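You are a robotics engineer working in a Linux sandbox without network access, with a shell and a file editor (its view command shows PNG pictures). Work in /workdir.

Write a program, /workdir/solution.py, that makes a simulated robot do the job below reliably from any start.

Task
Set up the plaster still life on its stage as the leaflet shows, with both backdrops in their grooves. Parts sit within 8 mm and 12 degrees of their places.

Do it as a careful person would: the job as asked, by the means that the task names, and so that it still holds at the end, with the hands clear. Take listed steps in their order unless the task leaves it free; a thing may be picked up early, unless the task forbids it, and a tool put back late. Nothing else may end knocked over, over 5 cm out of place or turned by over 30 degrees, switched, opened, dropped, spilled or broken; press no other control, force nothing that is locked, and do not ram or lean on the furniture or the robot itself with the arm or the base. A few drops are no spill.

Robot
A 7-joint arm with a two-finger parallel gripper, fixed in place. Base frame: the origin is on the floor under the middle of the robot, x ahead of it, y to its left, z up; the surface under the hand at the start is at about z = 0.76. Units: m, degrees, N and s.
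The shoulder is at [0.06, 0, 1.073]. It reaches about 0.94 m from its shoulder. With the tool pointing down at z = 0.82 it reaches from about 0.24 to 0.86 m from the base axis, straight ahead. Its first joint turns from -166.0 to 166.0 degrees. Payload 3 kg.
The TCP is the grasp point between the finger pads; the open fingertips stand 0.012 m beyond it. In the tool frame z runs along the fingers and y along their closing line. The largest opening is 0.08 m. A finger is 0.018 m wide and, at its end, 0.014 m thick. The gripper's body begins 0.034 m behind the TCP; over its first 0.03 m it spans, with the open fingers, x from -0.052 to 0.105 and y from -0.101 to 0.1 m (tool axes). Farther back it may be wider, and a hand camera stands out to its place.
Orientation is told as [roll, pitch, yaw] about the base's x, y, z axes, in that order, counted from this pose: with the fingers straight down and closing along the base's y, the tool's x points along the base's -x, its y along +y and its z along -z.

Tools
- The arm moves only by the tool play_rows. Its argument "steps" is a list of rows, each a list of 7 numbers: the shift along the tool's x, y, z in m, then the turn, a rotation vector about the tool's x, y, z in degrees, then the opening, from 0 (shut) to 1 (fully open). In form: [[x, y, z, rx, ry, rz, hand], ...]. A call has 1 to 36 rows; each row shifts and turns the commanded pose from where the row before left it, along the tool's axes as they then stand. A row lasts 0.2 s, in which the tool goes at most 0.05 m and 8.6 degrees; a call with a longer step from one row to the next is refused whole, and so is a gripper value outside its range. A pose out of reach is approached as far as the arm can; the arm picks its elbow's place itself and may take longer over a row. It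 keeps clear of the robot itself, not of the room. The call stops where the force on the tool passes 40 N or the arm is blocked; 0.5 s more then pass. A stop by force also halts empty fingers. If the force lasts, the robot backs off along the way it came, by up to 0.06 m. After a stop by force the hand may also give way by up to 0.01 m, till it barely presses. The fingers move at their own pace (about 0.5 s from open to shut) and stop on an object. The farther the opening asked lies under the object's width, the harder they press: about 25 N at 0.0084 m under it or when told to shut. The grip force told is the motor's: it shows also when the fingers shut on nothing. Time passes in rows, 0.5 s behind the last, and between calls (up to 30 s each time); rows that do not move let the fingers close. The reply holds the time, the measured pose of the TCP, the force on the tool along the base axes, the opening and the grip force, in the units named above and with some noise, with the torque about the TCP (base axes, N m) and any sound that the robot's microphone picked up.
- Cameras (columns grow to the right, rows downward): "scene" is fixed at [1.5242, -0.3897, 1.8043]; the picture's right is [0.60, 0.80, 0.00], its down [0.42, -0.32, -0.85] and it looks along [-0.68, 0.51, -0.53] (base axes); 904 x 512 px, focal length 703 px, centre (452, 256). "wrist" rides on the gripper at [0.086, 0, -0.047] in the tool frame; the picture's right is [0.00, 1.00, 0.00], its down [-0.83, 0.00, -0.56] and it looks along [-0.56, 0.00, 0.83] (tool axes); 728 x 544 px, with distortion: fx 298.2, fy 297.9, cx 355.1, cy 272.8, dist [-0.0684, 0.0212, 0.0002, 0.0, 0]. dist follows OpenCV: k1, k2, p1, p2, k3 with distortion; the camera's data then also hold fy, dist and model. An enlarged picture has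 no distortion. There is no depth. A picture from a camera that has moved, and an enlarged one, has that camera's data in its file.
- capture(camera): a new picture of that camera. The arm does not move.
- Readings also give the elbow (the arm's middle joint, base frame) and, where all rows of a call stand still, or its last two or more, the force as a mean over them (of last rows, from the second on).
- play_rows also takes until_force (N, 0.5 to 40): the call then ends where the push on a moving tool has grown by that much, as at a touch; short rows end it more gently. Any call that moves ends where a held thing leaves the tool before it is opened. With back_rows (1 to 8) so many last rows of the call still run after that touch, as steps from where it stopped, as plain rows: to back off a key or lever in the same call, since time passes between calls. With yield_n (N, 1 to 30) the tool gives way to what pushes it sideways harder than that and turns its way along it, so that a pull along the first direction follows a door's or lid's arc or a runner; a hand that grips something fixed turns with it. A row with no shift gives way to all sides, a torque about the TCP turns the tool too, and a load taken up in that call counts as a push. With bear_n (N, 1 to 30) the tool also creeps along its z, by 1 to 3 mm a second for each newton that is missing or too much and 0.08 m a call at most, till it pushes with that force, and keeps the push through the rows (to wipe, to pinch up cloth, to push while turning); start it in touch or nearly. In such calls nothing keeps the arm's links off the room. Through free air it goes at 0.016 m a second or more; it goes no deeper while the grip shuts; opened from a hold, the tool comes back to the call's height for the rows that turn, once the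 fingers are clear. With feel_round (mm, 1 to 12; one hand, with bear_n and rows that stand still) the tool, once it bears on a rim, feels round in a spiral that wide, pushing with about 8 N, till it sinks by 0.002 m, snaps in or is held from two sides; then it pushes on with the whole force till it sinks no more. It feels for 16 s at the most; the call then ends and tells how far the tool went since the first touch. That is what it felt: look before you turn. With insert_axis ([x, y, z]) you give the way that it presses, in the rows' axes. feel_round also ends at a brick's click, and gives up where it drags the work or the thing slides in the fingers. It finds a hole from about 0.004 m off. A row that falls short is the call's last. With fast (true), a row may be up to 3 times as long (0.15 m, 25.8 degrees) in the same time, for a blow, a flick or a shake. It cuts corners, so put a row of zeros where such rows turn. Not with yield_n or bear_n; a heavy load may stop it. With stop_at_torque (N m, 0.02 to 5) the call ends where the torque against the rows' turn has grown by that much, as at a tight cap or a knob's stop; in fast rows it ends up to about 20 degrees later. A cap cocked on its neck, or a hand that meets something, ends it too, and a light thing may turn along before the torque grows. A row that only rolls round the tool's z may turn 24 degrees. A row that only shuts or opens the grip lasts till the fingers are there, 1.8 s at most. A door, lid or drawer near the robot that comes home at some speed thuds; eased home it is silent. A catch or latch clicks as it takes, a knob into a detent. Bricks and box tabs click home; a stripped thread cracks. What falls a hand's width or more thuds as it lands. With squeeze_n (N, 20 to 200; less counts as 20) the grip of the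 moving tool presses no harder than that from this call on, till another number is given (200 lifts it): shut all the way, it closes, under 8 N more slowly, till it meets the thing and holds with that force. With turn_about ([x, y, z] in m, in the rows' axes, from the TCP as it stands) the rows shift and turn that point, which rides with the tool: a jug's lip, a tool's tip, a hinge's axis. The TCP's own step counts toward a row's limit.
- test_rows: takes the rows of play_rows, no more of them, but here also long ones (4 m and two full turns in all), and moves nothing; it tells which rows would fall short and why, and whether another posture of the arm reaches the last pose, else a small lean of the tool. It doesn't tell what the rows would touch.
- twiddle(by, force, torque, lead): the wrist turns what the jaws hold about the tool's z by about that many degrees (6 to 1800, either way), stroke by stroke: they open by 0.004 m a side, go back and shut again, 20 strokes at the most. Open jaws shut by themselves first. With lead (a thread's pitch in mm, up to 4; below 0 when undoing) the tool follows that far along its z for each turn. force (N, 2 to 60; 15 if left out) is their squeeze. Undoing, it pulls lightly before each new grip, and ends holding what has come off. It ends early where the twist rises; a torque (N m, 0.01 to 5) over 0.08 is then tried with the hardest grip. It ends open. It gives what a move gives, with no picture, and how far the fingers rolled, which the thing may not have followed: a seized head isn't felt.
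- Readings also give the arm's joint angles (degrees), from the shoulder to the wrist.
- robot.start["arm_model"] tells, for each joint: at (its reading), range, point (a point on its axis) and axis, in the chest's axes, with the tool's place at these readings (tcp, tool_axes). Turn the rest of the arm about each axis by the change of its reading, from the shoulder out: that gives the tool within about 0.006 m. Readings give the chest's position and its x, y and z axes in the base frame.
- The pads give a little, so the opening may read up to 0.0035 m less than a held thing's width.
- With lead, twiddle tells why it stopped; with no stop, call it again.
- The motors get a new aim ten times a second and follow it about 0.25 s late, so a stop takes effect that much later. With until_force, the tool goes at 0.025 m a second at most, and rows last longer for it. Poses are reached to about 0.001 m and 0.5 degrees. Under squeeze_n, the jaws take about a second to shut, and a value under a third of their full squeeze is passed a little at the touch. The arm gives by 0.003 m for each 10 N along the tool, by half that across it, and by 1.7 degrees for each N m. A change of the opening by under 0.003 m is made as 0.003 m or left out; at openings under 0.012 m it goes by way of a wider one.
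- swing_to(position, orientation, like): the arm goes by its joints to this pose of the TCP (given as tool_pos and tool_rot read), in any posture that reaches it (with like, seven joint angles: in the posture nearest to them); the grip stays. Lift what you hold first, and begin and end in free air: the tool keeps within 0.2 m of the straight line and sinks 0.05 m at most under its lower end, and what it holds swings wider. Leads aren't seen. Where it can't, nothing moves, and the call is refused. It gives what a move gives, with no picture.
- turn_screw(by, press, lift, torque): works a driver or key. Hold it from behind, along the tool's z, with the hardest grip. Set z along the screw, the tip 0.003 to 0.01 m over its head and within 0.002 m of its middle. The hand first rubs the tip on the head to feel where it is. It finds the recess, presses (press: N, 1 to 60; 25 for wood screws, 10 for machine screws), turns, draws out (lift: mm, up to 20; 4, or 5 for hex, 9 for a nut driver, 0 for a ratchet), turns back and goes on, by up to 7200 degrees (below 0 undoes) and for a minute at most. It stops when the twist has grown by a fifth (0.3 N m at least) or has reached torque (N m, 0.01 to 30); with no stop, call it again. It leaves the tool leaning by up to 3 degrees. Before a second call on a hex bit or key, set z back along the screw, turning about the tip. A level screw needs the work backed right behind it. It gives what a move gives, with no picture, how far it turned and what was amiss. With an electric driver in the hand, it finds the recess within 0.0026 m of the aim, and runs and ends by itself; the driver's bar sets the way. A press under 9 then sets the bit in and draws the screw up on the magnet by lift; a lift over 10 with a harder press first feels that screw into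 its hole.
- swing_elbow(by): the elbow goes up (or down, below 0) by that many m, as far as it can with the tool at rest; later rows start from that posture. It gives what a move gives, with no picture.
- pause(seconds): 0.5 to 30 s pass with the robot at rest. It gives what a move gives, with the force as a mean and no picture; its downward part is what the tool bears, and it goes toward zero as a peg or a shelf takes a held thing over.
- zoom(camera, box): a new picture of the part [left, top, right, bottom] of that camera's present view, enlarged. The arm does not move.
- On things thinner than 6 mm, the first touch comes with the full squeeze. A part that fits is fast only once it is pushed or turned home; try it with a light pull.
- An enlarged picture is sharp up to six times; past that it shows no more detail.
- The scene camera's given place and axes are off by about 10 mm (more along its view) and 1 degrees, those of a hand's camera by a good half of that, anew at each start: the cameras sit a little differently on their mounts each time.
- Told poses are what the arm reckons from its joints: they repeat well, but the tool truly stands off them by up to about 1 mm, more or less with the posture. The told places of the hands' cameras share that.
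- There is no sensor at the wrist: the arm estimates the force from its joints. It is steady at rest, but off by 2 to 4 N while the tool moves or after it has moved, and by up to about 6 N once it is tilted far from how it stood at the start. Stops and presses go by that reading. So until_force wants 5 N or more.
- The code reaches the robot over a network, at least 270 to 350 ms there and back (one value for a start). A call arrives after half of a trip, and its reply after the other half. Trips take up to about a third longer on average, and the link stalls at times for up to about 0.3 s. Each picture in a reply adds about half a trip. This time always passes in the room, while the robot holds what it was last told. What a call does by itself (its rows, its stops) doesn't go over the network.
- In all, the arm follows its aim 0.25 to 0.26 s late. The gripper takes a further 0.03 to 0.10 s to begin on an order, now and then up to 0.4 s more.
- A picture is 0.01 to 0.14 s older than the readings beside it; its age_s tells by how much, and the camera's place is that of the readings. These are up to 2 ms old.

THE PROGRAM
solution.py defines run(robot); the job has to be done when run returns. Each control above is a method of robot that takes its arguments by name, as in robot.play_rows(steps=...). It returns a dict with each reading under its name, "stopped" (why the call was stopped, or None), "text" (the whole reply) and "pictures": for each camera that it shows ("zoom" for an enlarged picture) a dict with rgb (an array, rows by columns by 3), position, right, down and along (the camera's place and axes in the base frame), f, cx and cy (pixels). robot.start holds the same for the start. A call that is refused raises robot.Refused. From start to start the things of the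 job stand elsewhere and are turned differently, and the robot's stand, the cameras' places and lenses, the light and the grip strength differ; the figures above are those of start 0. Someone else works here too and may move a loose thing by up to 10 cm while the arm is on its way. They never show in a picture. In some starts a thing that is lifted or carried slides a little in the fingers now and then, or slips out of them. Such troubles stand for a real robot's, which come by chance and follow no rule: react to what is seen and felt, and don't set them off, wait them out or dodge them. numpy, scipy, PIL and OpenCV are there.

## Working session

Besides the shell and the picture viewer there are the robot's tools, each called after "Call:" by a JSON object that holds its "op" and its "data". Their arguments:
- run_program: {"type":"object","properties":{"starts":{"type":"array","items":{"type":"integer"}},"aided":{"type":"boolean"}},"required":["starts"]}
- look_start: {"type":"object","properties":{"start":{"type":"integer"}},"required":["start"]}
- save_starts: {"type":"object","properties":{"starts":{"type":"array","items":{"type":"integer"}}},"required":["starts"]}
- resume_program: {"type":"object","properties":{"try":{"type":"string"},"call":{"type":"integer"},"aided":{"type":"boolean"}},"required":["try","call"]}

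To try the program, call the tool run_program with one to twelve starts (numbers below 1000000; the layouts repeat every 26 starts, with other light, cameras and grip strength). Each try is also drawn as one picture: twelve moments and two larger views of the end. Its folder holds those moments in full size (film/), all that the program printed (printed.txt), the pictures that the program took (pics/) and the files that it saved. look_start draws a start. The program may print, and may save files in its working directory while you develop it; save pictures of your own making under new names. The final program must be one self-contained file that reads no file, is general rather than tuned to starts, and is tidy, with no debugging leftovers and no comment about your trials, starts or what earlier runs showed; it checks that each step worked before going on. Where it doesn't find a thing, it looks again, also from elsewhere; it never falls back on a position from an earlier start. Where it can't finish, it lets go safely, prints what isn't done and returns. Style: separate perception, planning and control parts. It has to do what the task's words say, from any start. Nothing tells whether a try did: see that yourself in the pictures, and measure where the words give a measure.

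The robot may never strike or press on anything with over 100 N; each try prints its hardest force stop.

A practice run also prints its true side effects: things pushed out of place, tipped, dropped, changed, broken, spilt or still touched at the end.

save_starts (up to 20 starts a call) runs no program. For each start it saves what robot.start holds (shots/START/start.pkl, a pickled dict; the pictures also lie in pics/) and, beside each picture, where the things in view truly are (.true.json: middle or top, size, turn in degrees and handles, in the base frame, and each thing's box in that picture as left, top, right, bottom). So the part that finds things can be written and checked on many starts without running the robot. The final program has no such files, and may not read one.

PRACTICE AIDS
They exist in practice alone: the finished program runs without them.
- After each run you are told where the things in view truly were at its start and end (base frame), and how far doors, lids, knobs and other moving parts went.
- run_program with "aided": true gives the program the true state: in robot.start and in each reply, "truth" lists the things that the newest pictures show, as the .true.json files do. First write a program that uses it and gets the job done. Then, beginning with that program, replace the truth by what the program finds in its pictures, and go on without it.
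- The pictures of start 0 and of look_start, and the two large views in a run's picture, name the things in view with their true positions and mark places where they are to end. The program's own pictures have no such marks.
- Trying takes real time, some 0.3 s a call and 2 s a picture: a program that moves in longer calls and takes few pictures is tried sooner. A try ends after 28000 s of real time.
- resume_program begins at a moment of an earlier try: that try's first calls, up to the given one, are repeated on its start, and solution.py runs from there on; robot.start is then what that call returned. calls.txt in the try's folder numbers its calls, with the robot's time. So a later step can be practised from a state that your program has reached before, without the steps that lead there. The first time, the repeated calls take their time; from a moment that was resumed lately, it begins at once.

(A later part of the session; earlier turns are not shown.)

Call:
{"op": "run_program", "data": {"starts": [10,12,13,15,16,17,20,22,24,25,0,1], "aided": true}}

```text
start 10: the program ran to its end; ended at 642 s after 256 calls; force stops 0; side effects: none; picture: runs/020_start10/film.png
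truly, at the start (base frame, m): still-life stage middle [0.603, 0.556, 0.769], turned -5.0 degrees; wide backdrop middle [0.179, 0.606, 0.834], turned -3.0 degrees; narrow backdrop middle [0.3, 0.562, 0.834], turned -3.0 degrees; plaster cube middle [0.154, 0.444, 0.8], turned 27.0 degrees; plaster tube middle [0.066, 0.565, 0.81], turned 166.0 degrees; plaster cone middle [0.07, 0.469, 0.816], turned 73.0 degrees; plaster ball middle [0.162, 0.555, 0.798], turned 39.0 degrees; plaster prism middle [0.287, 0.502, 0.802], turned -146.0 degrees; cast board middle [0.22, 0.528, 0.768], turned -3.0 degrees; still-life leaflet middle [0.318, 0.79, 0.893], turned 0.0 degrees
truly, at the end (base frame, m): still-life stage middle [0.602, 0.555, 0.769], turned -4.0 degrees; wide backdrop middle [0.614, 0.629, 0.836], turned -4.0 degrees; narrow backdrop middle [0.497, 0.563, 0.836], turned 86.0 degrees; plaster cube middle [0.556, 0.581, 0.802], turned 26.0 degrees; plaster tube middle [0.665, 0.579, 0.812], turned -13.0 degrees; plaster cone middle [0.556, 0.582, 0.866], turned 31.0 degrees; plaster ball middle [0.665, 0.579, 0.864], turned 83.0 degrees; plaster prism middle [0.61, 0.51, 0.804], turned 56.0 degrees
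truly, parts that move: sharpener crank turns from 0 (shut) to 360 (open) degrees: 0 at the start, 0 to 0 on the way, 0 at the end; eraser case lid turns from 0 (shut) to 120 (open) degrees: -0 at the start, -0 to -0 on the way, -0 at the end; plain ear cup turns from 0 (shut) to 95 (open) degrees: 0 at the start, 0 to 0 on the way, 0 at the end; keyed ear cup turns from 0 (shut) to 95 (open) degrees: 0 at the start, 0 to 0 on the way, 0 at the end; headphones power key slides from 0 (shut) to 1 (open) mm: -0 at the start, -0 to -0 on the way, -0 at the end
The still life is set up.

start 12: the program ran to its end; ended at 657 s after 254 calls; force stops 0; side effects: none; picture: runs/020_start12/film.png
truly, at the start (base frame, m): still-life stage middle [0.767, 0.114, 0.769], turned -43.0 degrees; wide backdrop middle [0.471, 0.503, 0.834], turned -46.0 degrees; narrow backdrop middle [0.529, 0.388, 0.834], turned -46.0 degrees; plaster cube middle [0.397, 0.416, 0.8], turned 79.0 degrees; plaster tube middle [0.348, 0.53, 0.81], turned -11.0 degrees; plaster cone middle [0.289, 0.4, 0.805], turned -40.0 degrees; plaster ball middle [0.476, 0.283, 0.798], turned 8.0 degrees; plaster prism middle [0.447, 0.36, 0.802], turned -46.0 degrees; cast board middle [0.447, 0.418, 0.768], turned -46.0 degrees
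truly, at the end (base frame, m): still-life stage middle [0.764, 0.114, 0.769], turned -42.0 degrees; wide backdrop middle [0.817, 0.161, 0.836], turned -42.0 degrees; narrow backdrop middle [0.683, 0.186, 0.836], turned -132.0 degrees; plaster cube middle [0.743, 0.163, 0.802], turned 78.0 degrees; plaster tube middle [0.827, 0.093, 0.812], turned -93.0 degrees; plaster cone middle [0.742, 0.164, 0.866], turned 17.0 degrees; plaster ball middle [0.827, 0.093, 0.864], turned -14.0 degrees; plaster prism middle [0.743, 0.075, 0.804], turned 138.0 degrees; plain ear cup middle [1.047, 0.127, 0.801], turned to 0.0 degrees (shut 0.0, open 95.0)
truly, parts that move: plain ear cup turns from 0 (shut) to 95 (open) degrees: 0 at the start, 0 to 0 on the way, 0 at the end; eraser case lid turns from 0 (shut) to 120 (open) degrees: -0 at the start, -0 to -0 on the way, -0 at the end; sharpener crank turns from 0 (shut) to 360 (open) degrees: 0 at the start, 0 to 0 on the way, 0 at the end; keyed ear cup turns from 0 (shut) to 95 (open) degrees: 0 at the start, 0 to 0 on the way, 0 at the end; headphones power key slides from 0 (shut) to 1 (open) mm: -0 at the start, -0 to -0 on the way, -0 at the end
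The still life is set up.

start 13: the program ran to its end; ended at 318 s after 70 calls; force stops 0; side effects: none; picture: runs/020_start13/film.png
truly, at the start (base frame, m): still-life stage middle [0.554, 0.593, 0.769], turned -7.0 degrees; wide backdrop middle [0.175, 0.677, 0.834], turned 1.0 degrees; narrow backdrop middle [0.299, 0.64, 0.834], turned 1.0 degrees; plaster cube middle [0.307, 0.57, 0.8], turned 169.0 degrees; plaster tube middle [0.117, 0.635, 0.81], turned -169.0 degrees; plaster cone middle [0.099, 0.568, 0.816], turned -30.0 degrees; plaster ball middle [0.378, 0.538, 0.798], turned -176.0 degrees; plaster prism middle [0.338, 0.693, 0.802], turned 148.0 degrees
truly, at the end (base frame, m): still-life stage middle [0.521, 0.589, 0.769], turned -5.0 degrees; wide backdrop middle [0.175, 0.677, 0.834], turned 1.0 degrees; narrow backdrop middle [0.299, 0.64, 0.834], turned 1.0 degrees; plaster cube middle [0.307, 0.57, 0.8], turned 169.0 degrees; plaster tube middle [0.117, 0.635, 0.81], turned -169.0 degrees; plaster cone middle [0.099, 0.568, 0.816], turned -30.0 degrees; plaster ball middle [0.378, 0.538, 0.798], turned -176.0 degrees; plaster prism middle [0.338, 0.693, 0.802], turned 148.0 degrees; cast board middle [0.221, 0.601, 0.768], turned 1.0 degrees; still-life leaflet middle [0.318, 0.84, 0.893], turned 0.0 degrees
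truly, parts that move: sharpener crank turns from 0 (shut) to 360 (open) degrees: 0 at the start, 0 to 0 on the way, 0 at the end; plain ear cup turns from 0 (shut) to 95 (open) degrees: 0 at the start, 0 to 0 on the way, 0 at the end; keyed ear cup turns from 0 (shut) to 95 (open) degrees: 0 at the start, 0 to 0 on the way, 0 at the end; eraser case lid turns from 0 (shut) to 120 (open) degrees: -0 at the start, -0 to -0 on the way, -0 at the end
Setback: there is no way to move the wide backdrop.
Setback: there is no way to move the wide backdrop.
Setback: there is no way to move the wide backdrop.
Setback: there is no way to move the wide backdrop.
Setback: there is no way to move the wide backdrop.
Setback: there is no way to move the wide backdrop.
Setback: there is no way to move the wide backdrop.
Setback: there is no way to move the wide backdrop.
Setback: there is no way to move the wide backdrop.
Not done: wide backdrop, narrow backdrop, cube, tube, cone, ball, prism.

start 15: the program ran to its end; ended at 625 s after 247 calls; force stops 0; side effects: none; picture: runs/020_start15/film.png
truly, at the start (base frame, m): still-life stage middle [0.644, 0.083, 0.769], turned 149.0 degrees; wide backdrop middle [0.393, 0.452, 0.834], turned -42.0 degrees; narrow backdrop middle [0.459, 0.342, 0.834], turned -42.0 degrees; plaster cube middle [0.332, 0.248, 0.794], turned -180.0 degrees; plaster tube middle [0.509, 0.204, 0.781], turned 48.0 degrees; plaster cone middle [0.345, 0.412, 0.816], turned 60.0 degrees; plaster ball middle [0.3, 0.343, 0.798], turned 117.0 degrees; plaster prism middle [0.205, 0.406, 0.802], turned -59.0 degrees; cast board middle [0.376, 0.365, 0.768], turned -42.0 degrees; still-life leaflet middle [0.606, 0.44,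 0.893], turned -45.0 degrees; shavings tray middle [0.425, 0.635, 0.783], turned -45.0 degrees; sharpener crank middle [0.363, 0.698, 0.811], turned to 0.0 degrees (shut 0.0, open 360.0)
truly, at the end (base frame, m): still-life stage middle [0.645, 0.082, 0.769], turned 149.0 degrees; wide backdrop middle [0.601, 0.023, 0.836], turned -31.0 degrees; narrow backdrop middle [0.735, 0.029, 0.836], turned -121.0 degrees; plaster cube middle [0.676, 0.039, 0.802], turned -90.0 degrees; plaster tube middle [0.576, 0.09, 0.812], turned 45.0 degrees; plaster cone middle [0.676, 0.041, 0.866], turned 13.0 degrees; plaster ball middle [0.576, 0.09, 0.864], turned 127.0 degrees; plaster prism middle [0.657, 0.126, 0.804], turned -90.0 degrees; still-life leaflet middle [0.606, 0.44, 0.893], turned -45.0 degrees; eraser case lid middle [0.861, 0.338, 0.787], turned to -0.0 degrees (shut 0.0, open 120.0); eraser case middle [0.863, 0.339, 0.773], turned -45.0 degrees; folding headphones middle [0.994, 0.092, 0.784], turned -45.0 degrees; plain ear cup middle [0.977, 0.056, 0.801], turned to 0.0 degrees (shut 0.0, open 95.0); keyed ear cup middle [1.026, 0.136, 0.8], turned to 0.0 degrees (shut 0.0, open 95.0); white block eraser middle [0.887, 0.491, 0.77], turned -39.0 degrees
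truly, parts that move: sharpener crank turns from 0 (shut) to 360 (open) degrees: 0 at the start, 0 to 0 on the way, 0 at the end; plain ear cup turns from 0 (shut) to 95 (open) degrees: 0 at the start, 0 to 0 on the way, 0 at the end; eraser case lid turns from 0 (shut) to 120 (open) degrees: -0 at the start, -0 to -0 on the way, -0 at the end; keyed ear cup turns from 0 (shut) to 95 (open) degrees: 0 at the start, 0 to 0 on the way, 0 at the end
The still life is set up.

start 16: the program ran to its end; ended at 770 s after 309 calls; force stops 0; side effects: none; picture: runs/020_start16/film.png
truly, at the start (base frame, m): still-life stage middle [0.478, 0.54, 0.769], turned -177.0 degrees; wide backdrop middle [0.03, 0.642, 0.834], turned 0.0 degrees; narrow backdrop middle [0.153, 0.605, 0.834], turned 0.0 degrees; plaster cube middle [0.205, 0.557, 0.8], turned -172.0 degrees; plaster tube middle [0.068, 0.517, 0.81], turned 5.0 degrees; plaster cone middle [-0.047, 0.475, 0.816], turned 56.0 degrees; plaster ball middle [0.227, 0.476, 0.798], turned -14.0 degrees; plaster prism middle [0.135, 0.417, 0.781], turned -12.0 degrees
truly, at the end (base frame, m): still-life stage middle [0.478, 0.54, 0.769], turned -177.0 degrees; wide backdrop middle [0.473, 0.466, 0.836], turned 3.0 degrees; narrow backdrop middle [0.585, 0.546, 0.836], turned 93.0 degrees; plaster cube middle [0.526, 0.521, 0.802], turned -57.0 degrees; plaster tube middle [0.417, 0.508, 0.812], turned 33.0 degrees; plaster cone middle [0.526, 0.521, 0.866], turned -15.0 degrees; plaster ball middle [0.417, 0.508, 0.864], turned -31.0 degrees; plaster prism middle [0.464, 0.585, 0.804], turned -117.0 degrees; still-life leaflet middle [0.168, 0.79, 0.893], turned 0.0 degrees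; folding headphones middle [0.688, 0.818, 0.784], turned 0.0 degrees; plain ear cup middle [0.701, 0.78, 0.801], turned to 0.0 degrees (shut 0.0, open 95.0); eraser case middle [0.42, 0.9, 0.773], turned 0.0 degrees; keyed ear cup middle [0.679, 0.872, 0.8], turned to 0.0 degrees (shut 0.0, open 95.0)
truly, parts that move: sharpener crank turns from 0 (shut) to 360 (open) degrees: 0 at the start, 0 to 0 on the way, 0 at the end; eraser case lid turns from 0 (shut) to 120 (open) degrees: -0 at the start, -0 to -0 on the way, -0 at the end; plain ear cup turns from 0 (shut) to 95 (open) degrees: 0 at the start, 0 to 0 on the way, 0 at the end; keyed ear cup turns from 0 (shut) to 95 (open) degrees: 0 at the start, 0 to 0 on the way, 0 at the end
Setback: the tube could not be made out.
The still life is set up.

start 17: the program ran to its end; ended at 729 s after 278 calls; force stops 0; side effects: none; picture: runs/020_start17/film.png
truly, at the start (base frame, m): still-life stage middle [0.481, 0.588, 0.769], turned 31.0 degrees; wide backdrop middle [0.086, 0.664, 0.834], turned -3.0 degrees; narrow backdrop middle [0.207, 0.62, 0.834], turned -3.0 degrees; plaster cube middle [0.085, 0.535, 0.8], turned -3.0 degrees; plaster tube middle [-0.012, 0.536, 0.81], turned -116.0 degrees; plaster cone middle [0.077, 0.623, 0.816], turned -172.0 degrees; plaster ball middle [0.245, 0.532, 0.795], turned -3.0 degrees; plaster prism middle [0.171, 0.513, 0.802], turned 171.0 degrees; cast board middle [0.128, 0.585, 0.768], turned -3.0 degrees; still-life leaflet middle [0.218, 0.84, 0.893], turned 0.0 degrees
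truly, at the end (base frame, m): still-life stage middle [0.481, 0.586, 0.769], turned 32.0 degrees; wide backdrop middle [0.449, 0.653, 0.836], turned 32.0 degrees; narrow backdrop middle [0.387, 0.527, 0.836], turned 122.0 degrees; plaster cube middle [0.429, 0.58, 0.802], turned -29.0 degrees; plaster tube middle [0.52, 0.641, 0.812], turned 116.0 degrees; plaster cone middle [0.427, 0.58, 0.866], turned 134.0 degrees; plaster ball middle [0.52, 0.641, 0.864], turned -69.0 degrees; plaster prism middle [0.517, 0.555, 0.804], turned -28.0 degrees; still-life leaflet middle [0.218, 0.84, 0.893], turned 0.0 degrees; cast board middle [0.127, 0.585, 0.768], turned -2.0 degrees; eraser case lid middle [0.47, 0.947, 0.787], turned to -0.0 degrees (shut 0.0, open 120.0)
truly, parts that move: eraser case lid turns from 0 (shut) to 120 (open) degrees: -0 at the start, -0 to -0 on the way, -0 at the end; sharpener crank turns from 0 (shut) to 360 (open) degrees: 0 at the start, 0 to 0 on the way, 0 at the end; plain ear cup turns from 0 (shut) to 95 (open) degrees: 0 at the start, 0 to 0 on the way, 0 at the end; keyed ear cup turns from 0 (shut) to 95 (open) degrees: 0 at the start, 0 to 0 on the way, 0 at the end
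Setback: the tube could not be made out.
The still life is set up.

start 20: the program ran to its end; ended at 652 s after 252 calls; force stops 0; side effects: none; picture: runs/020_start20/film.png
truly, at the start (base frame, m): still-life stage middle [0.504, 0.545, 0.769], turned -16.0 degrees; wide backdrop middle [0.082, 0.64, 0.834], turned -8.0 degrees; narrow backdrop middle [0.199, 0.586, 0.834], turned -8.0 degrees; plaster cube middle [0.138, 0.436, 0.794], turned -57.0 degrees; plaster tube middle [0.056, 0.49, 0.81], turned 17.0 degrees; plaster cone middle [0.031, 0.598, 0.816], turned -13.0 degrees; plaster ball middle [0.243, 0.462, 0.798], turned 46.0 degrees; plaster prism middle [0.14, 0.547, 0.802], turned -10.0 degrees; cast board middle [0.116, 0.558, 0.768], turned -8.0 degrees
truly, at the end (base frame, m): still-life stage middle [0.503, 0.546, 0.769], turned -15.0 degrees; wide backdrop middle [0.532, 0.618, 0.836], turned -15.0 degrees; narrow backdrop middle [0.396, 0.576, 0.836], turned -105.0 degrees; plaster cube middle [0.463, 0.58, 0.802], turned -165.0 degrees; plaster tube middle [0.571, 0.557, 0.812], turned -143.0 degrees; plaster cone middle [0.462, 0.581, 0.866], turned -55.0 degrees; plaster ball middle [0.571, 0.557, 0.864], turned 0.0 degrees; plaster prism middle [0.504, 0.5, 0.804], turned -75.0 degrees; cast board middle [0.116, 0.558, 0.768], turned -8.0 degrees; still-life leaflet middle [0.218, 0.79, 0.893], turned 0.0 degrees
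truly, parts that move: sharpener crank turns from 0 (shut) to 360 (open) degrees: 0 at the start, 0 to 0 on the way, 0 at the end; eraser case lid turns from 0 (shut) to 120 (open) degrees: -0 at the start, -0 to -0 on the way, -0 at the end; plain ear cup turns from 0 (shut) to 95 (open) degrees: 0 at the start, 0 to 0 on the way, 0 at the end; keyed ear cup turns from 0 (shut) to 95 (open) degrees: 0 at the start, 0 to 0 on the way, 0 at the end; headphones power key slides from 0 (shut) to 1 (open) mm: -0 at the start, -0 to -0 on the way, -0 at the end
The still life is set up.

start 22: the program ran to its end; ended at 691 s after 275 calls; force stops 0; side effects: none; picture: runs/020_start22/film.png
truly, at the start (base frame, m): still-life stage middle [0.402, 0.541, 0.769], turned -158.0 degrees; wide backdrop middle [0.025, 0.631, 0.834], turned 0.0 degrees; narrow backdrop middle [0.148, 0.593, 0.834], turned 0.0 degrees; plaster cube middle [0.114, 0.431, 0.792], turned -24.0 degrees; plaster tube middle [0.032, 0.54, 0.81], turned -79.0 degrees; plaster cone middle [-0.062, 0.427, 0.805], turned -50.0 degrees; plaster ball middle [0.174, 0.675, 0.782], turned 117.0 degrees; plaster prism middle [0.139, 0.539, 0.802], turned -125.0 degrees; cast board middle [0.07, 0.555, 0.768], turned 0.0 degrees; shavings tray middle [-0.099, 0.8, 0.783], turned 0.0 degrees; still-life leaflet middle [0.168, 0.79, 0.893], turned 0.0 degrees; sharpener crank middle [-0.187, 0.8, 0.811], turned to 0.0 degrees (shut 0.0, open 360.0)
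truly, at the end (base frame, m): still-life stage middle [0.404, 0.54, 0.769], turned -158.0 degrees; wide backdrop middle [0.423, 0.472, 0.836], turned -158.0 degrees; narrow backdrop middle [0.507, 0.583, 0.836], turned -68.0 degrees; plaster cube middle [0.457, 0.539, 0.802], turned 52.0 degrees; plaster tube middle [0.357, 0.491, 0.812], turned -30.0 degrees; plaster cone middle [0.458, 0.539, 0.866], turned 110.0 degrees; plaster ball middle [0.357, 0.491, 0.864], turned -74.0 degrees; plaster prism middle [0.376, 0.577, 0.804], turned 142.0 degrees; plain ear cup middle [0.701, 0.78, 0.801], turned to 0.0 degrees (shut 0.0, open 95.0); folding headphones middle [0.688, 0.818, 0.784], turned 0.0 degrees; still-life leaflet middle [0.168, 0.79, 0.893], turned 0.0 degrees; eraser case lid middle [0.42, 0.897, 0.787], turned to -0.0 degrees (shut 0.0, open 120.0); eraser case middle [0.42, 0.9, 0.773], turned 0.0 degrees
truly, parts that move: sharpener crank turns from 0 (shut) to 360 (open) degrees: 0 at the start, 0 to 0 on the way, 0 at the end; plain ear cup turns from 0 (shut) to 95 (open) degrees: 0 at the start, 0 to 0 on the way, 0 at the end; eraser case lid turns from 0 (shut) to 120 (open) degrees: -0 at the start, -0 to -0 on the way, -0 at the end; keyed ear cup turns from 0 (shut) to 95 (open) degrees: 0 at the start, 0 to 0 on the way, 0 at the end
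Setback: the arm was stopped: stopped in row 8: the held thing left the tool; the commanded pose is now the measured one.
The still life is set up.

start 24: the program ran to its end; ended at 641 s after 249 calls; force stops 0; side effects: none; picture: runs/020_start24/film.png
truly, at the start (base frame, m): still-life stage middle [0.456, 0.552, 0.769], turned 8.0 degrees; wide backdrop middle [0.081, 0.627, 0.834], turned -7.0 degrees; narrow backdrop middle [0.198, 0.574, 0.834], turned -7.0 degrees; plaster cube middle [0.241, 0.509, 0.8], turned 176.0 degrees; plaster tube middle [0.033, 0.568, 0.81], turned 130.0 degrees; plaster cone middle [-0.042, 0.497, 0.816], turned 178.0 degrees; plaster ball middle [0.236, 0.443, 0.798], turned -85.0 degrees; plaster prism middle [0.106, 0.499, 0.802], turned -22.0 degrees; cast board middle [0.116, 0.545, 0.768], turned -7.0 degrees; sharpener crank middle [-0.137, 0.8, 0.811], turned to 0.0 degrees (shut 0.0, open 360.0)
truly, at the end (base frame, m): still-life stage middle [0.455, 0.552, 0.769], turned 9.0 degrees; wide backdrop middle [0.452, 0.626, 0.836], turned 9.0 degrees; narrow backdrop middle [0.352, 0.535, 0.836], turned -81.0 degrees; plaster cube middle [0.404, 0.567, 0.802], turned -141.0 degrees; plaster tube middle [0.512, 0.591, 0.812], turned 30.0 degrees; plaster cone middle [0.405, 0.568, 0.866], turned 141.0 degrees; plaster ball middle [0.512, 0.591, 0.864], turned -35.0 degrees; plaster prism middle [0.475, 0.51, 0.804], turned -111.0 degrees; still-life leaflet middle [0.218, 0.79, 0.893], turned 0.0 degrees; cast board middle [0.116, 0.545, 0.768], turned -7.0 degrees; eraser case lid middle [0.47, 0.897, 0.787], turned to -0.0 degrees (shut 0.0, open 120.0); eraser case middle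 [0.47, 0.9, 0.773], turned 0.0 degrees
truly, parts that move: sharpener crank turns from 0 (shut) to 360 (open) degrees: 0 at the start, 0 to 0 on the way, 0 at the end; eraser case lid turns from 0 (shut) to 120 (open) degrees: -0 at the start, -0 to -0 on the way, -0 at the end; plain ear cup turns from 0 (shut) to 95 (open) degrees: 0 at the start, 0 to 0 on the way, 0 at the end; keyed ear cup turns from 0 (shut) to 95 (open) degrees: 0 at the start, 0 to 0 on the way, 0 at the end; headphones power key slides from 0 (shut) to 1 (open) mm: -0 at the start, -0 to -0 on the way, -0 at the end
The still life is set up.

start 25: the program ran to its end; ended at 734 s after 284 calls; force stops 0; side effects: none; picture: runs/020_start25/film.png
truly, at the start (base frame, m): still-life stage middle [0.466, 0.601, 0.769], turned -159.0 degrees; wide backdrop middle [0.032, 0.689, 0.834], turned 0.0 degrees; narrow backdrop middle [0.155, 0.651, 0.834], turned 0.0 degrees; plaster cube middle [-0.059, 0.594, 0.8], turned 57.0 degrees; plaster tube middle [0.102, 0.598, 0.81], turned 153.0 degrees; plaster cone middle [-0.098, 0.491, 0.805], turned 175.0 degrees; plaster ball middle [0.339, 0.699, 0.782], turned 89.0 degrees; plaster prism middle [0.186, 0.467, 0.781], turned 2.0 degrees
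truly, at the end (base frame, m): still-life stage middle [0.466, 0.601, 0.769], turned -159.0 degrees; wide backdrop middle [0.485, 0.529, 0.836], turned 21.0 degrees; narrow backdrop middle [0.57, 0.641, 0.836], turned -69.0 degrees; plaster cube middle [0.519, 0.598, 0.802], turned 51.0 degrees; plaster tube middle [0.419, 0.551, 0.812], turned -156.0 degrees; plaster cone middle [0.519, 0.599, 0.866], turned 63.0 degrees; plaster ball middle [0.419, 0.551, 0.864], turned 128.0 degrees; plaster prism middle [0.439, 0.638, 0.804], turned -159.0 degrees; still-life leaflet middle [0.168, 0.84, 0.893], turned 0.0 degrees; eraser case lid middle [0.42, 0.947, 0.787], turned to -0.0 degrees (shut 0.0, open 120.0); eraser case middle [0.42, 0.95, 0.773], turned 0.0 degrees; cast board middle [0.077, 0.613, 0.768], turned 0.0 degrees; folding headphones middle [0.688, 0.868, 0.784], turned 0.0 degrees; plain ear cup middle [0.701, 0.83, 0.801], turned to 0.0 degrees (shut 0.0, open 95.0)
truly, parts that move: sharpener crank turns from 0 (shut) to 360 (open) degrees: 0 at the start, 0 to 0 on the way, 0 at the end; plain ear cup turns from 0 (shut) to 95 (open) degrees: 0 at the start, 0 to 0 on the way, 0 at the end; eraser case lid turns from 0 (shut) to 120 (open) degrees: -0 at the start, -0 to -0 on the way, -0 at the end; keyed ear cup turns from 0 (shut) to 95 (open) degrees: 0 at the start, 0 to 0 on the way, 0 at the end; headphones power key slides from 0 (shut) to 1 (open) mm: -0 at the start, -0 to -0 on the way, -0 at the end
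The still life is set up.

start 0: the program ran to its end; ended at 758 s after 293 calls; force stops 0; side effects: none; picture: runs/020_start0/film.png
truly, at the start (base frame, m): still-life stage middle [0.625, 0.501, 0.769], turned -75.0 degrees; wide backdrop middle [0.122, 0.567, 0.834], turned 6.0 degrees; narrow backdrop middle [0.248, 0.542, 0.834], turned 6.0 degrees; plaster cube middle [0.175, 0.434, 0.8], turned -19.0 degrees; plaster tube middle [0.017, 0.511, 0.81], turned 66.0 degrees; plaster cone middle [-0.044, 0.396, 0.771], turned 87.0 degrees; plaster ball middle [0.267, 0.448, 0.798], turned 104.0 degrees; plaster prism middle [0.139, 0.511, 0.802], turned -5.0 degrees; cast board middle [0.175, 0.496, 0.768], turned 6.0 degrees
truly, at the end (base frame, m): still-life stage middle [0.611, 0.492, 0.769], turned -75.0 degrees; wide backdrop middle [0.685, 0.503, 0.836], turned 106.0 degrees; narrow backdrop middle [0.582, 0.599, 0.836], turned 15.0 degrees; plaster cube middle [0.619, 0.544, 0.802], turned -134.0 degrees; plaster tube middle [0.655, 0.44, 0.812], turned -164.0 degrees; plaster cone middle [0.62, 0.545, 0.866], turned 93.0 degrees; plaster ball middle [0.655, 0.44, 0.864], turned 109.0 degrees; plaster prism middle [0.572, 0.467, 0.804], turned -15.0 degrees; plain ear cup middle [0.801, 0.73, 0.801], turned to 0.0 degrees (shut 0.0, open 95.0); folding headphones middle [0.788, 0.768, 0.784], turned 0.0 degrees; headphones power key middle [0.789, 0.802, 0.831], slid to -0.0 (shut 0.0, open 0.001); keyed ear cup middle [0.779, 0.822, 0.8], turned to 0.0 degrees (shut 0.0, open 95.0); eraser case lid middle [0.52, 0.847, 0.787], turned to -0.0 degrees (shut 0.0, open 120.0)
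truly, parts that move: eraser case lid turns from 0 (shut) to 120 (open) degrees: -0 at the start, -0 to -0 on the way, -0 at the end; plain ear cup turns from 0 (shut) to 95 (open) degrees: 0 at the start, 0 to 0 on the way, 0 at the end; sharpener crank turns from 0 (shut) to 360 (open) degrees: 0 at the start, 0 to 0 on the way, 0 at the end; keyed ear cup turns from 0 (shut) to 95 (open) degrees: 0 at the start, 0 to 0 on the way, 0 at the end; headphones power key slides from 0 (shut) to 1 (open) mm: -0 at the start, -0 to -0 on the way, -0 at the end
The still life is set up.

start 1: the program ran to its end; ended at 1168 s after 404 calls; force stops 0; side effects: none; picture: runs/020_start1/film.png
truly, at the start (base frame, m): still-life stage middle [0.523, 0.591, 0.769], turned -146.0 degrees; wide backdrop middle [0.144, 0.664, 0.834], turned -3.0 degrees; narrow backdrop middle [0.265, 0.62, 0.834], turned -3.0 degrees; plaster cube middle [0.135, 0.464, 0.791], turned 93.0 degrees; plaster tube middle [-0.047, 0.582, 0.78], turned 92.0 degrees; plaster cone middle [-0.053, 0.525, 0.771], turned 28.0 degrees; plaster ball middle [0.251, 0.525, 0.798], turned -122.0 degrees; plaster prism middle [0.105, 0.545, 0.802], turned 128.0 degrees
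truly, at the end (base frame, m): still-life stage middle [0.568, 0.488, 0.769], turned -151.0 degrees; wide backdrop middle [0.599, 0.417, 0.836], turned -151.0 degrees; narrow backdrop middle [0.659, 0.539, 0.836], turned -61.0 degrees; plaster cube middle [0.62, 0.492, 0.802], turned 59.0 degrees; plaster tube middle [0.196, 0.622, 0.81], turned 161.0 degrees; plaster cone middle [-0.053, 0.525, 0.771], turned 28.0 degrees; plaster ball middle [0.251, 0.517, 0.798], turned -125.0 degrees; plaster prism middle [0.108, 0.542, 0.802], turned 125.0 degrees; cast board middle [0.188, 0.578, 0.768], turned -5.0 degrees; still-life leaflet middle [0.268, 0.84, 0.893], turned 0.0 degrees; sharpener crank middle [-0.087, 0.85, 0.811], turned to 0.0 degrees (shut 0.0, open 360.0)
truly, parts that move: sharpener crank turns from 0 (shut) to 360 (open) degrees: 0 at the start, 0 to 0 on the way, 0 at the end; plain ear cup turns from 0 (shut) to 95 (open) degrees: 0 at the start, 0 to 0 on the way, 0 at the end; keyed ear cup turns from 0 (shut) to 95 (open) degrees: 0 at the start, 0 to 0 on the way, 0 at the end; eraser case lid turns from 0 (shut) to 120 (open) degrees: -0 at the start, -0 to -0 on the way, -0 at the end; headphones power key slides from 0 (shut) to 1 (open) mm: -0 at the start, -0 to -0 on the way, -0 at the end
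Setback: the arm was stopped: stopped in row 10: the force on the tool changed by as much as was asked; the commanded pose now lies on the row's line, as far along as the tool got.
Setback: the arm was stopped: stopped in row 10: the force on the tool changed by as much as was asked; the commanded pose now lies on the row's line, as far along as the tool got.
Setback: the arm was stopped: stopped in row 10: the force on the tool changed by as much as was asked; the commanded pose now lies on the row's line, as far along as the tool got.
Setback: the arm was stopped: stopped in row 10: the force on the tool changed by as much as was asked; the commanded pose now lies on the row's line, as far along as the tool got.
Setback: the arm was stopped: stopped in row 10: the force on the tool changed by as much as was asked; the commanded pose now lies on the row's line, as far along as the tool got.
Setback: the arm was stopped: stopped in row 10: the force on the tool changed by as much as was asked; the commanded pose now lies on the row's line, as far along as the tool got.
Setback: the arm was stopped: stopped in row 10: the force on the tool changed by as much as was asked; the commanded pose now lies on the row's line, as far along as the tool got.
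Setback: the narrow backdrop did not go into its groove.
Setback: the arm was stopped: stopped in row 5: the held thing left the tool; the commanded pose is now the measured one.
Not done: tube, cone, ball, prism.
```

```bash
cd /workdir; (cd dev; python chk.py 020); cat runs/020_start13/trace.txt | cut -c1-150 | head -90
```

```text
020_start0 OK  wide  0.7/1 | narro 3.1/0 | cube 1.7/1 | tube 0.5 | cone 0.9 | ball 0.5 | prism 2.1/0
020_start1 FAIL wide  2.4/0 | narro 3.9/0 | cube 1.4/0 | tube 383.3 BAD | cone 681.7 BAD | ball 296.7 BAD | prism 428.6/24 BAD
020_start10 OK  wide  1.3/0 | narro 2.7/0 | cube 0.4/0 | tube 1.1 | cone 0.9 | ball 1.1 | prism 0.9/0
020_start12 OK  wide  4.5/0 | narro 1.6/0 | cube 0.6/0 | tube 2.7 | cone 1.8 | ball 2.7 | prism 1.9/0
020_start13 FAIL wide  360.9/6 BAD | narro 121.5/84 BAD | cube 174.3/36 BAD | tube 468.9 BAD | cone 382.4 BAD | ball 230.0 BAD | prism 242.4/27 BAD
020_start15 OK  wide  1.8/0 | narro 4.0/0 | cube 2.1/1 | tube 1.2 | cone 3.7 | ball 1.2 | prism 0.5/1
020_start16 OK  wide  1.5/0 | narro 1.5/0 | cube 1.8/0 | tube 0.5 | cone 1.8 | ball 0.5 | prism 1.5/0
020_start17 OK  wide  1.2/0 | narro 3.2/0 | cube 0.9/1 | tube 2.9 | cone 1.1 | ball 2.9 | prism 2.4/0
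020_start20 OK  wide  2.5/0 | narro 3.1/0 | cube 0.8/0 | tube 1.0 | cone 0.6 | ball 1.0 | prism 0.9/0
020_start22 OK  wide  4.7/0 | narro 4.2/0 | cube 2.2/0 | tube 1.1 | cone 2.4 | ball 1.1 | prism 0.6/0
020_start24 OK  wide  1.4/0 | narro 3.9/0 | cube 0.1/0 | tube 0.8 | cone 1.4 | ball 0.8 | prism 1.3/0
020_start25 OK  wide  0.9/0 | narro 3.6/0 | cube 1.1/0 | tube 1.0 | cone 2.1 | ball 1.0 | prism 0.1/0
   4    9s overview stage 0.559
   4    9s overview 0.224 0.173
  15   49s calibration 0.741 5 [-4.3,5.6,15.8]
  23   73s follow stage 4 2.02 [1.8,0.4,0.] 0.0145
  23   73s follow board 4 1.11 [-0.165,-0.311,0.] 0.0248
  23   73s seat wide backdrop [0.601,0.45,0.47,0.508] [-0.491,0.727,0.]
  23   73s follow wide backdrop 4 1.72 [0.,0.,0.] 0
  23   73s seat narrow backdrop [0.637,0.437,0.452,0.452] [-0.865,0.631,0.]
  23   73s follow narrow backdrop 4 1.82 [-0.,0.,0.] 0
  23   73s spot ball 0.732 [0.378,0.537,0.799]
  23   73s spot cube 0.634 [0.308,0.569,0.8]
  23   73s spot prism 0.592 [0.339,0.693,0.803]
  23   73s spot tube 0.705 [0.117,0.634,0.81]
  23   73s spot cone 0.424 [0.152,0.752,0.771]
  23   73s spot cone 0.405 [0.478,0.753,0.769]
  23   73s spot cone 0.629 [0.099,0.567,0.818]
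  23   73s STEP wide backdrop
  23   73s wish [-0.028,-0.034,0.]
  23   73s stage push 5.22 [-50.2,-3.6,0.] 30 50.4
  26  110s follow stage 1 2.47 [-2.7,-0.6,0.] 0.0788
  33  130s search stage 0.767 [-32.,-4.2]
  33  130s follow stage 2 2.25 [-0.011,0.066,0.] 0.00231
  38  145s seat wide backdrop [0.603,0.424,0.399,0.496] [-0.015,-0.258,0.]
  38  145s follow wide backdrop 2 1.72 [0.,0.,0.] 0
  38  145s follow cube 2 1.67 [-0.09,-0.364,0.308] 1.48
  38  145s follow tube 2 1.66 [0.095,-0.157,0.078] 0.573
  38  145s follow cone 2 1.57 [-0.896,0.015,-0.394] 1.46
  38  145s follow ball 2 1.92 [-0.263,0.033,0.555] 0
  38  145s follow prism 2 1.32 [-0.383,-0.318,0.08] 1.09
  38  145s hindrance wide backdrop None
  38  145s PRINT Setback: there is no way to move the wide backdrop.
  38  145s STEP wide backdrop
  42  169s seat wide backdrop [0.602,0.465,0.471,0.492] [0.672,-1.282,0.]
  42  169s follow wide backdrop 2 1.72 [0.,0.,0.] 0
  42  169s follow cube 2 1.61 [-0.088,-0.111,0.047] 0.693
  42  169s follow tube 2 1.71 [0.239,-0.558,0.4] 0.199
  42  169s follow cone 2 1.59 [0.522,-0.279,0.358] 0.421
  42  169s hindrance wide backdrop None
  42  169s PRINT Setback: there is no way to move the wide backdrop.
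  42  169s STEP wide backdrop
  46  191s seat wide backdrop [0.592,0.346,0.401,0.497] [-0.224,0.598,0.]
  46  191s follow wide backdrop 2 1.69 [0.,0.,0.] 0
  46  191s follow cube 2 1.61 [-0.017,0.215,-0.617] 0.186
  46  191s follow tube 2 1.67 [-0.334,0.158,-0.339] 0.0527
  46  191s follow cone 2 1.6 [-0.523,0.092,-0.573] 0.391
  46  191s hindrance wide backdrop None
  46  191s PRINT Setback: there is no way to move the wide backdrop.
  46  191s STEP wide backdrop
  50  212s seat wide backdrop [0.576,0.451,0.466,0.568] [0.516,-1.156,0.]
  50  212s follow wide backdrop 2 1.65 [0.,0.,0.] 0
  50  212s follow cube 2 1.59 [0.158,0.163,0.106] 0.224
  50  212s follow tube 2 1.66 [0.226,-0.036,0.237] 0.00583
  50  212s follow cone 2 1.6 [0.275,-0.132,0.076] 0.468
  50  212s hindrance wide backdrop None
  50  212s PRINT Setback: there is no way to move the wide backdrop.
  50  212s STEP wide backdrop
  54  233s seat wide backdrop [0.586,0.441,0.435,0.478] [-0.124,0.461,0.]
  54  233s follow wide backdrop 2 1.68 [0.,0.,0.] 0
  54  233s follow cube 2 1.57 [-0.083,-0.352,0.263] 0.276
  54  233s follow tube 2 1.68 [-0.032,-0.116,-0.073] 0.0248
  54  233s follow cone 2 1.62 [-0.048,-0.045,-0.023] 0.273
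  54  233s hindrance wide backdrop None
  54  233s PRINT Setback: there is no way to move the wide backdrop.
  54  233s STEP wide backdrop
  58  254s seat wide backdrop [0.638,0.45,0.436,0.477] [-0.247,0.607,0.]
  58  254s follow wide backdrop 2 1.82 [0.,0.,0.] 0
  58  254s follow cube 2 1.55 [-0.086,0.249,-0.169] 0.0973
  58  254s follow tube 2 1.67 [-0.121,0.164,-0.016] 0.0217
  58  254s follow cone 2 1.61 [-0.01,0.114,0.182] 0.181
  58  254s hindrance wide backdrop None
  58  254s PRINT Setback: there is no way to move the wide backdrop.
  58  254s STEP wide backdrop
  62  275s seat wide backdrop [0.608,0.443,0.447,0.597] [0.503,-0.813,0.]
  62  275s follow wide backdrop 2 1.74 [0.,0.,0.] 0
  62  275s follow cube 2 1.59 [-0.08,-0.083,0.464] 0.28
  62  275s follow tube 2 1.72 [0.135,-0.089,0.244] 0.0876
  62  275s follow cone 2 1.63 [-0.063,0.108,-0.119] 0.437
  62  275s hindrance wide backdrop None
  62  275s PRINT Setback: there is no way to move the wide backdrop.
  62  275s STEP wide backdrop
  66  296s seat wide backdrop [0.629,0.383,0.435,0.518] [-0.043,0.509,0.]
  66  296s follow wide backdrop 2 1.8 [0.,0.,0.] 0
  66  296s follow cube 2 1.6 [0.187,-0.084,-0.405] 0.261
  66  296s follow tube 2 1.66 [0.017,0.05,-0.304] 0.077
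  66  296s follow cone 2 1.6 [0.338,-0.059,0.403] 0.476
  66  296s hindrance wide backdrop None
  66  296s PRINT Setback: there is no way to move the wide backdrop.
  66  296s STEP wide backdrop
  70  317s seat wide backdrop [0.658,0.42,0.463,0.517] [-0.264,0.323,0.]
  70  317s follow wide backdrop 2 1.88 [0.,0.,0.] 0
```

```bash
cd /workdir; grep -vE "follow|seat|spot" runs/020_start1/trace.txt | cut -c1-190 | head -150
```

```text
   4    9s overview stage 0.534
   4    9s overview 0.452 0.278
  15   48s calibration 0.772 5 [-0.8,-2.3,-3.8]
  23   72s STEP wide backdrop
  23   72s wish [-0.02,-0.026,0.]
  23   72s stage push 2.87 [-38.,-16.,0.] 30 44.9
  27  111s PRINT Setback: the arm was stopped: stopped in row 10: the force on the tool changed by as much 
  28  114s STEP wide backdrop
  28  114s wish [-0.02,-0.026,0.]
  28  114s stage push 2.91 [-38.1,-15.8,0.] 30 45.1
  31  130s PRINT Setback: the arm was stopped: stopped in row 10: the force on the tool changed by as much 
  32  134s STEP wide backdrop
  32  134s wish [-0.02,-0.026,0.]
  32  134s stage push 2.91 [-38.1,-15.8,0.] 30 45.1
  35  153s PRINT Setback: the arm was stopped: stopped in row 10: the force on the tool changed by as much 
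  36  156s STEP wide backdrop
  36  156s wish [-0.02,-0.026,0.]
  36  156s stage push 2.91 [-38.1,-15.8,0.] 30 45.1
  39  174s PRINT Setback: the arm was stopped: stopped in row 10: the force on the tool changed by as much 
  40  177s STEP wide backdrop
  40  177s wish [-0.02,-0.026,0.]
  40  177s stage push 2.91 [-38.1,-15.8,0.] 30 45.1
  43  193s PRINT Setback: the arm was stopped: stopped in row 10: the force on the tool changed by as much 
  44  196s STEP wide backdrop
  44  196s wish [-0.02,-0.026,0.]
  44  196s stage push 2.91 [-38.1,-15.8,0.] 30 45.1
  47  213s PRINT Setback: the arm was stopped: stopped in row 10: the force on the tool changed by as much 
  48  216s STEP wide backdrop
  48  216s wish [-0.02,-0.026,0.]
  48  216s stage push 2.91 [-38.1,-15.8,0.] 30 45.1
  51  235s PRINT Setback: the arm was stopped: stopped in row 10: the force on the tool changed by as much 
  52  238s STEP wide backdrop
  52  238s wish [-0.02,-0.026,0.]
  52  238s stage push 2.91 [-38.1,-15.8,0.] 30 45.1
  58  263s search stage 0.602 [51.7,-2.8]
  58  263s wish [-0.05,-0.058,0.]
  58  263s stage push 10.5 [16.9,-61.7,0.] 30 67.4
  67  321s search stage 0.667 [10.4,-43.6]
  67  321s stage push 13.2 [13.8,-62.5,0.] 15 64.4
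  76  353s search stage 0.681 [8.5,-47.5]
  76  353s stage push 9.63 [-43.4,-5.4,0.] 30 59.2
  85  383s search stage 0.667 [-25.2,-6.8]
  90  400s plan wide backdrop True 0.225 [63.,0.,43.] 0 99.4 0
  98  417s grip wide backdrop 0.0038 0.004 [-2.,2.2,0.]
  99  420s carry 0 0 75.6
 106  446s beside 11.5 True
 110  453s dip -0.212 -6 [0.4,0.4,0.4]
 112  460s down [0.723,-0.494,0.575] [0.6,0.2,0.1]
 119  474s placed wide backdrop (5.55e-17,0)
 119  474s STEP narrow backdrop
 123  484s plan narrow backdrop True 3.14 [-24.5,0.,52.] 20 94.5 0
 131  509s grip narrow backdrop 0.0036 0.004 [-0.4,2.5,-1.4]
 132  513s carry 2.33 20 49
 139  530s beside 37.9 True
 143  536s dip 0.514 -0.2 [-1.6,1.9,2.3]
 145  543s dip -0.0205 -0.9 [-2.6,1.1,4.]
 147  552s dip 0.261 -1.5 [-3.2,1.7,10.]
 148  553s carry 2.33 20 49
 153  562s beside 36.3 True
 157  569s dip -0.0705 -0.4 [-2.3,1.5,3.]
 159  576s dip 0.378 -0.6 [-2.7,1.4,4.1]
 161  584s dip -0.195 -1.1 [-2.8,2.7,3.3]
 162  585s carry 2.4 20 48.7
 167  595s beside 35 True
 171  602s dip 0.831 0 [-2.1,0.7,2.4]
 173  609s dip 0.102 -0.3 [-1.3,0.7,3.]
 175  617s dip -0.00605 -0.9 [-1.3,1.8,1.8]
 176  618s carry 2.39 20 48.7
 181  627s beside 34.3 True
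 185  634s dip 0.0496 0.1 [-2.6,-0.3,2.3]
 187  641s dip -0.0691 -0.1 [-2.7,2.7,1.8]
 189  649s dip -0.399 -0.4 [-3.6,2.,2.9]
 190  650s carry 2.44 20 48.5
 195  660s beside 35.3 True
 199  667s dip 0.774 -0.1 [-0.9,0.2,2.]
 201  674s dip 0.113 -1.4 [-0.7,1.3,1.7]
 203  682s dip -0.0251 -1.6 [-0.4,2.2,2.4]
 204  683s PRINT Setback: the narrow backdrop did not go into its groove.
 205  685s carry 0.25 20 94.3
 212  701s beside 34.4 True
 216  709s dip -0.0296 1.2 [-0.7,0.5,-1.4]
 218  715s dip 0.204 -0.2 [-1.6,2.4,0.1]
 220  724s dip -0.523 -0.4 [-1.2,1.6,1.1]
 221  725s carry 0.25 20 94.4
 226  734s beside 34.1 True
 230  741s dip 0.431 0.1 [-0.3,1.9,0.4]
 232  748s dip 0.358 -0.3 [-1.2,1.5,3.6]
 234  756s dip 0.177 -0.3 [0.3,1.,2.3]
 235  757s carry 0.25 20 94.7
 240  766s beside 37.5 True
 244  773s dip -0.125 0.6 [0.,0.3,2.2]
 246  780s dip -0.0924 -2.3 [0.5,1.8,1.4]
 248  787s dip 0.268 -3.8 [0.2,2.2,3.6]
 249  788s carry 0.25 20 94.8
 254  798s beside 33.9 True
 258  805s dip 0.323 0.1 [-1.2,2.3,1.9]
 260  811s dip 0.682 -0.4 [-0.9,0.8,1.1]
 262  819s dip -0.3 -0.5 [-1.5,0.1,0.1]
 263  820s carry 0.25 20 96
 268  829s beside 38.8 True
 272  836s dip -0.21 -0.3 [1.,2.4,1.9]
 274  843s dip 0.724 -4.8 [3.5,1.6,5.8]
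 276  849s down [-0.1,1.1,9.6] [-0.6,2.4,1.9]
 278  854s STEP narrow backdrop
 283  864s plan narrow backdrop True 3.06 [-24.5,0.,52.] 14.7 98.2 0
 291  889s grip narrow backdrop 0.0036 0.004 [0.1,2.2,-0.6]
 292  892s carry 2.35 20 48.9
 298  911s beside 11.4 True
 302  918s dip 0.205 -5.3 [-3.2,2.,2.]
 304  926s down [-0.356,-0.087,0.601] [-1.6,1.4,2.2]
 311  940s placed narrow backdrop (3.33e-16,3.82e-06)
 311  940s STEP cube
 315  950s plan cube True 1.32 [0.,0.,14.] 4.5 146 0
 323  966s grip cube 0.048 0.048 [-1.2,0.7,1.6]
 324  970s carry 0 0 81.5
 332  991s set down [-0.16,0.067,1.487] [0.1,-1.9,1.5] True
 339 1006s placed cube (0.00113,0.0359)
 349 1035s pushed [0.6,-17.7,0.]
 359 1061s pushed [0.434,-0.178,0.]
 359 1061s STEP tube
 363 1072s plan tube False 8.02 [-3.8,0.,30.2] 40 102 0
 371 1093s grip tube 0.0403 0.042 [-1.6,-1.3,1.2]
 372 1096s carry 1.56 50 92.1
 381 1120s set down [0.7,-0.1,5.9] [0.3,0.5,1.] True
 388 1135s placed tube (0.00348,0.325)
 388 1135s STEP tube
 392 1142s plan tube True 1.25 [0.,0.,27.] 0.269 107 0
 400 1158s grip tube 0.0413 0.042 [-1.,0.4,-0.1]
 401 1162s carry 0.0704 0 107
 402 1164s STOP stopped in row 5: the held thing left the tool; the commanded pose is now the measured one
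 402 1164s PRINT Setback: the arm was stopped: stopped in row 5: the held thing left the tool; the commande
 404 1168s PRINT Not done: tube, cone, ball, prism.
 404 1168s real 2.33e+03 cpu 231
```

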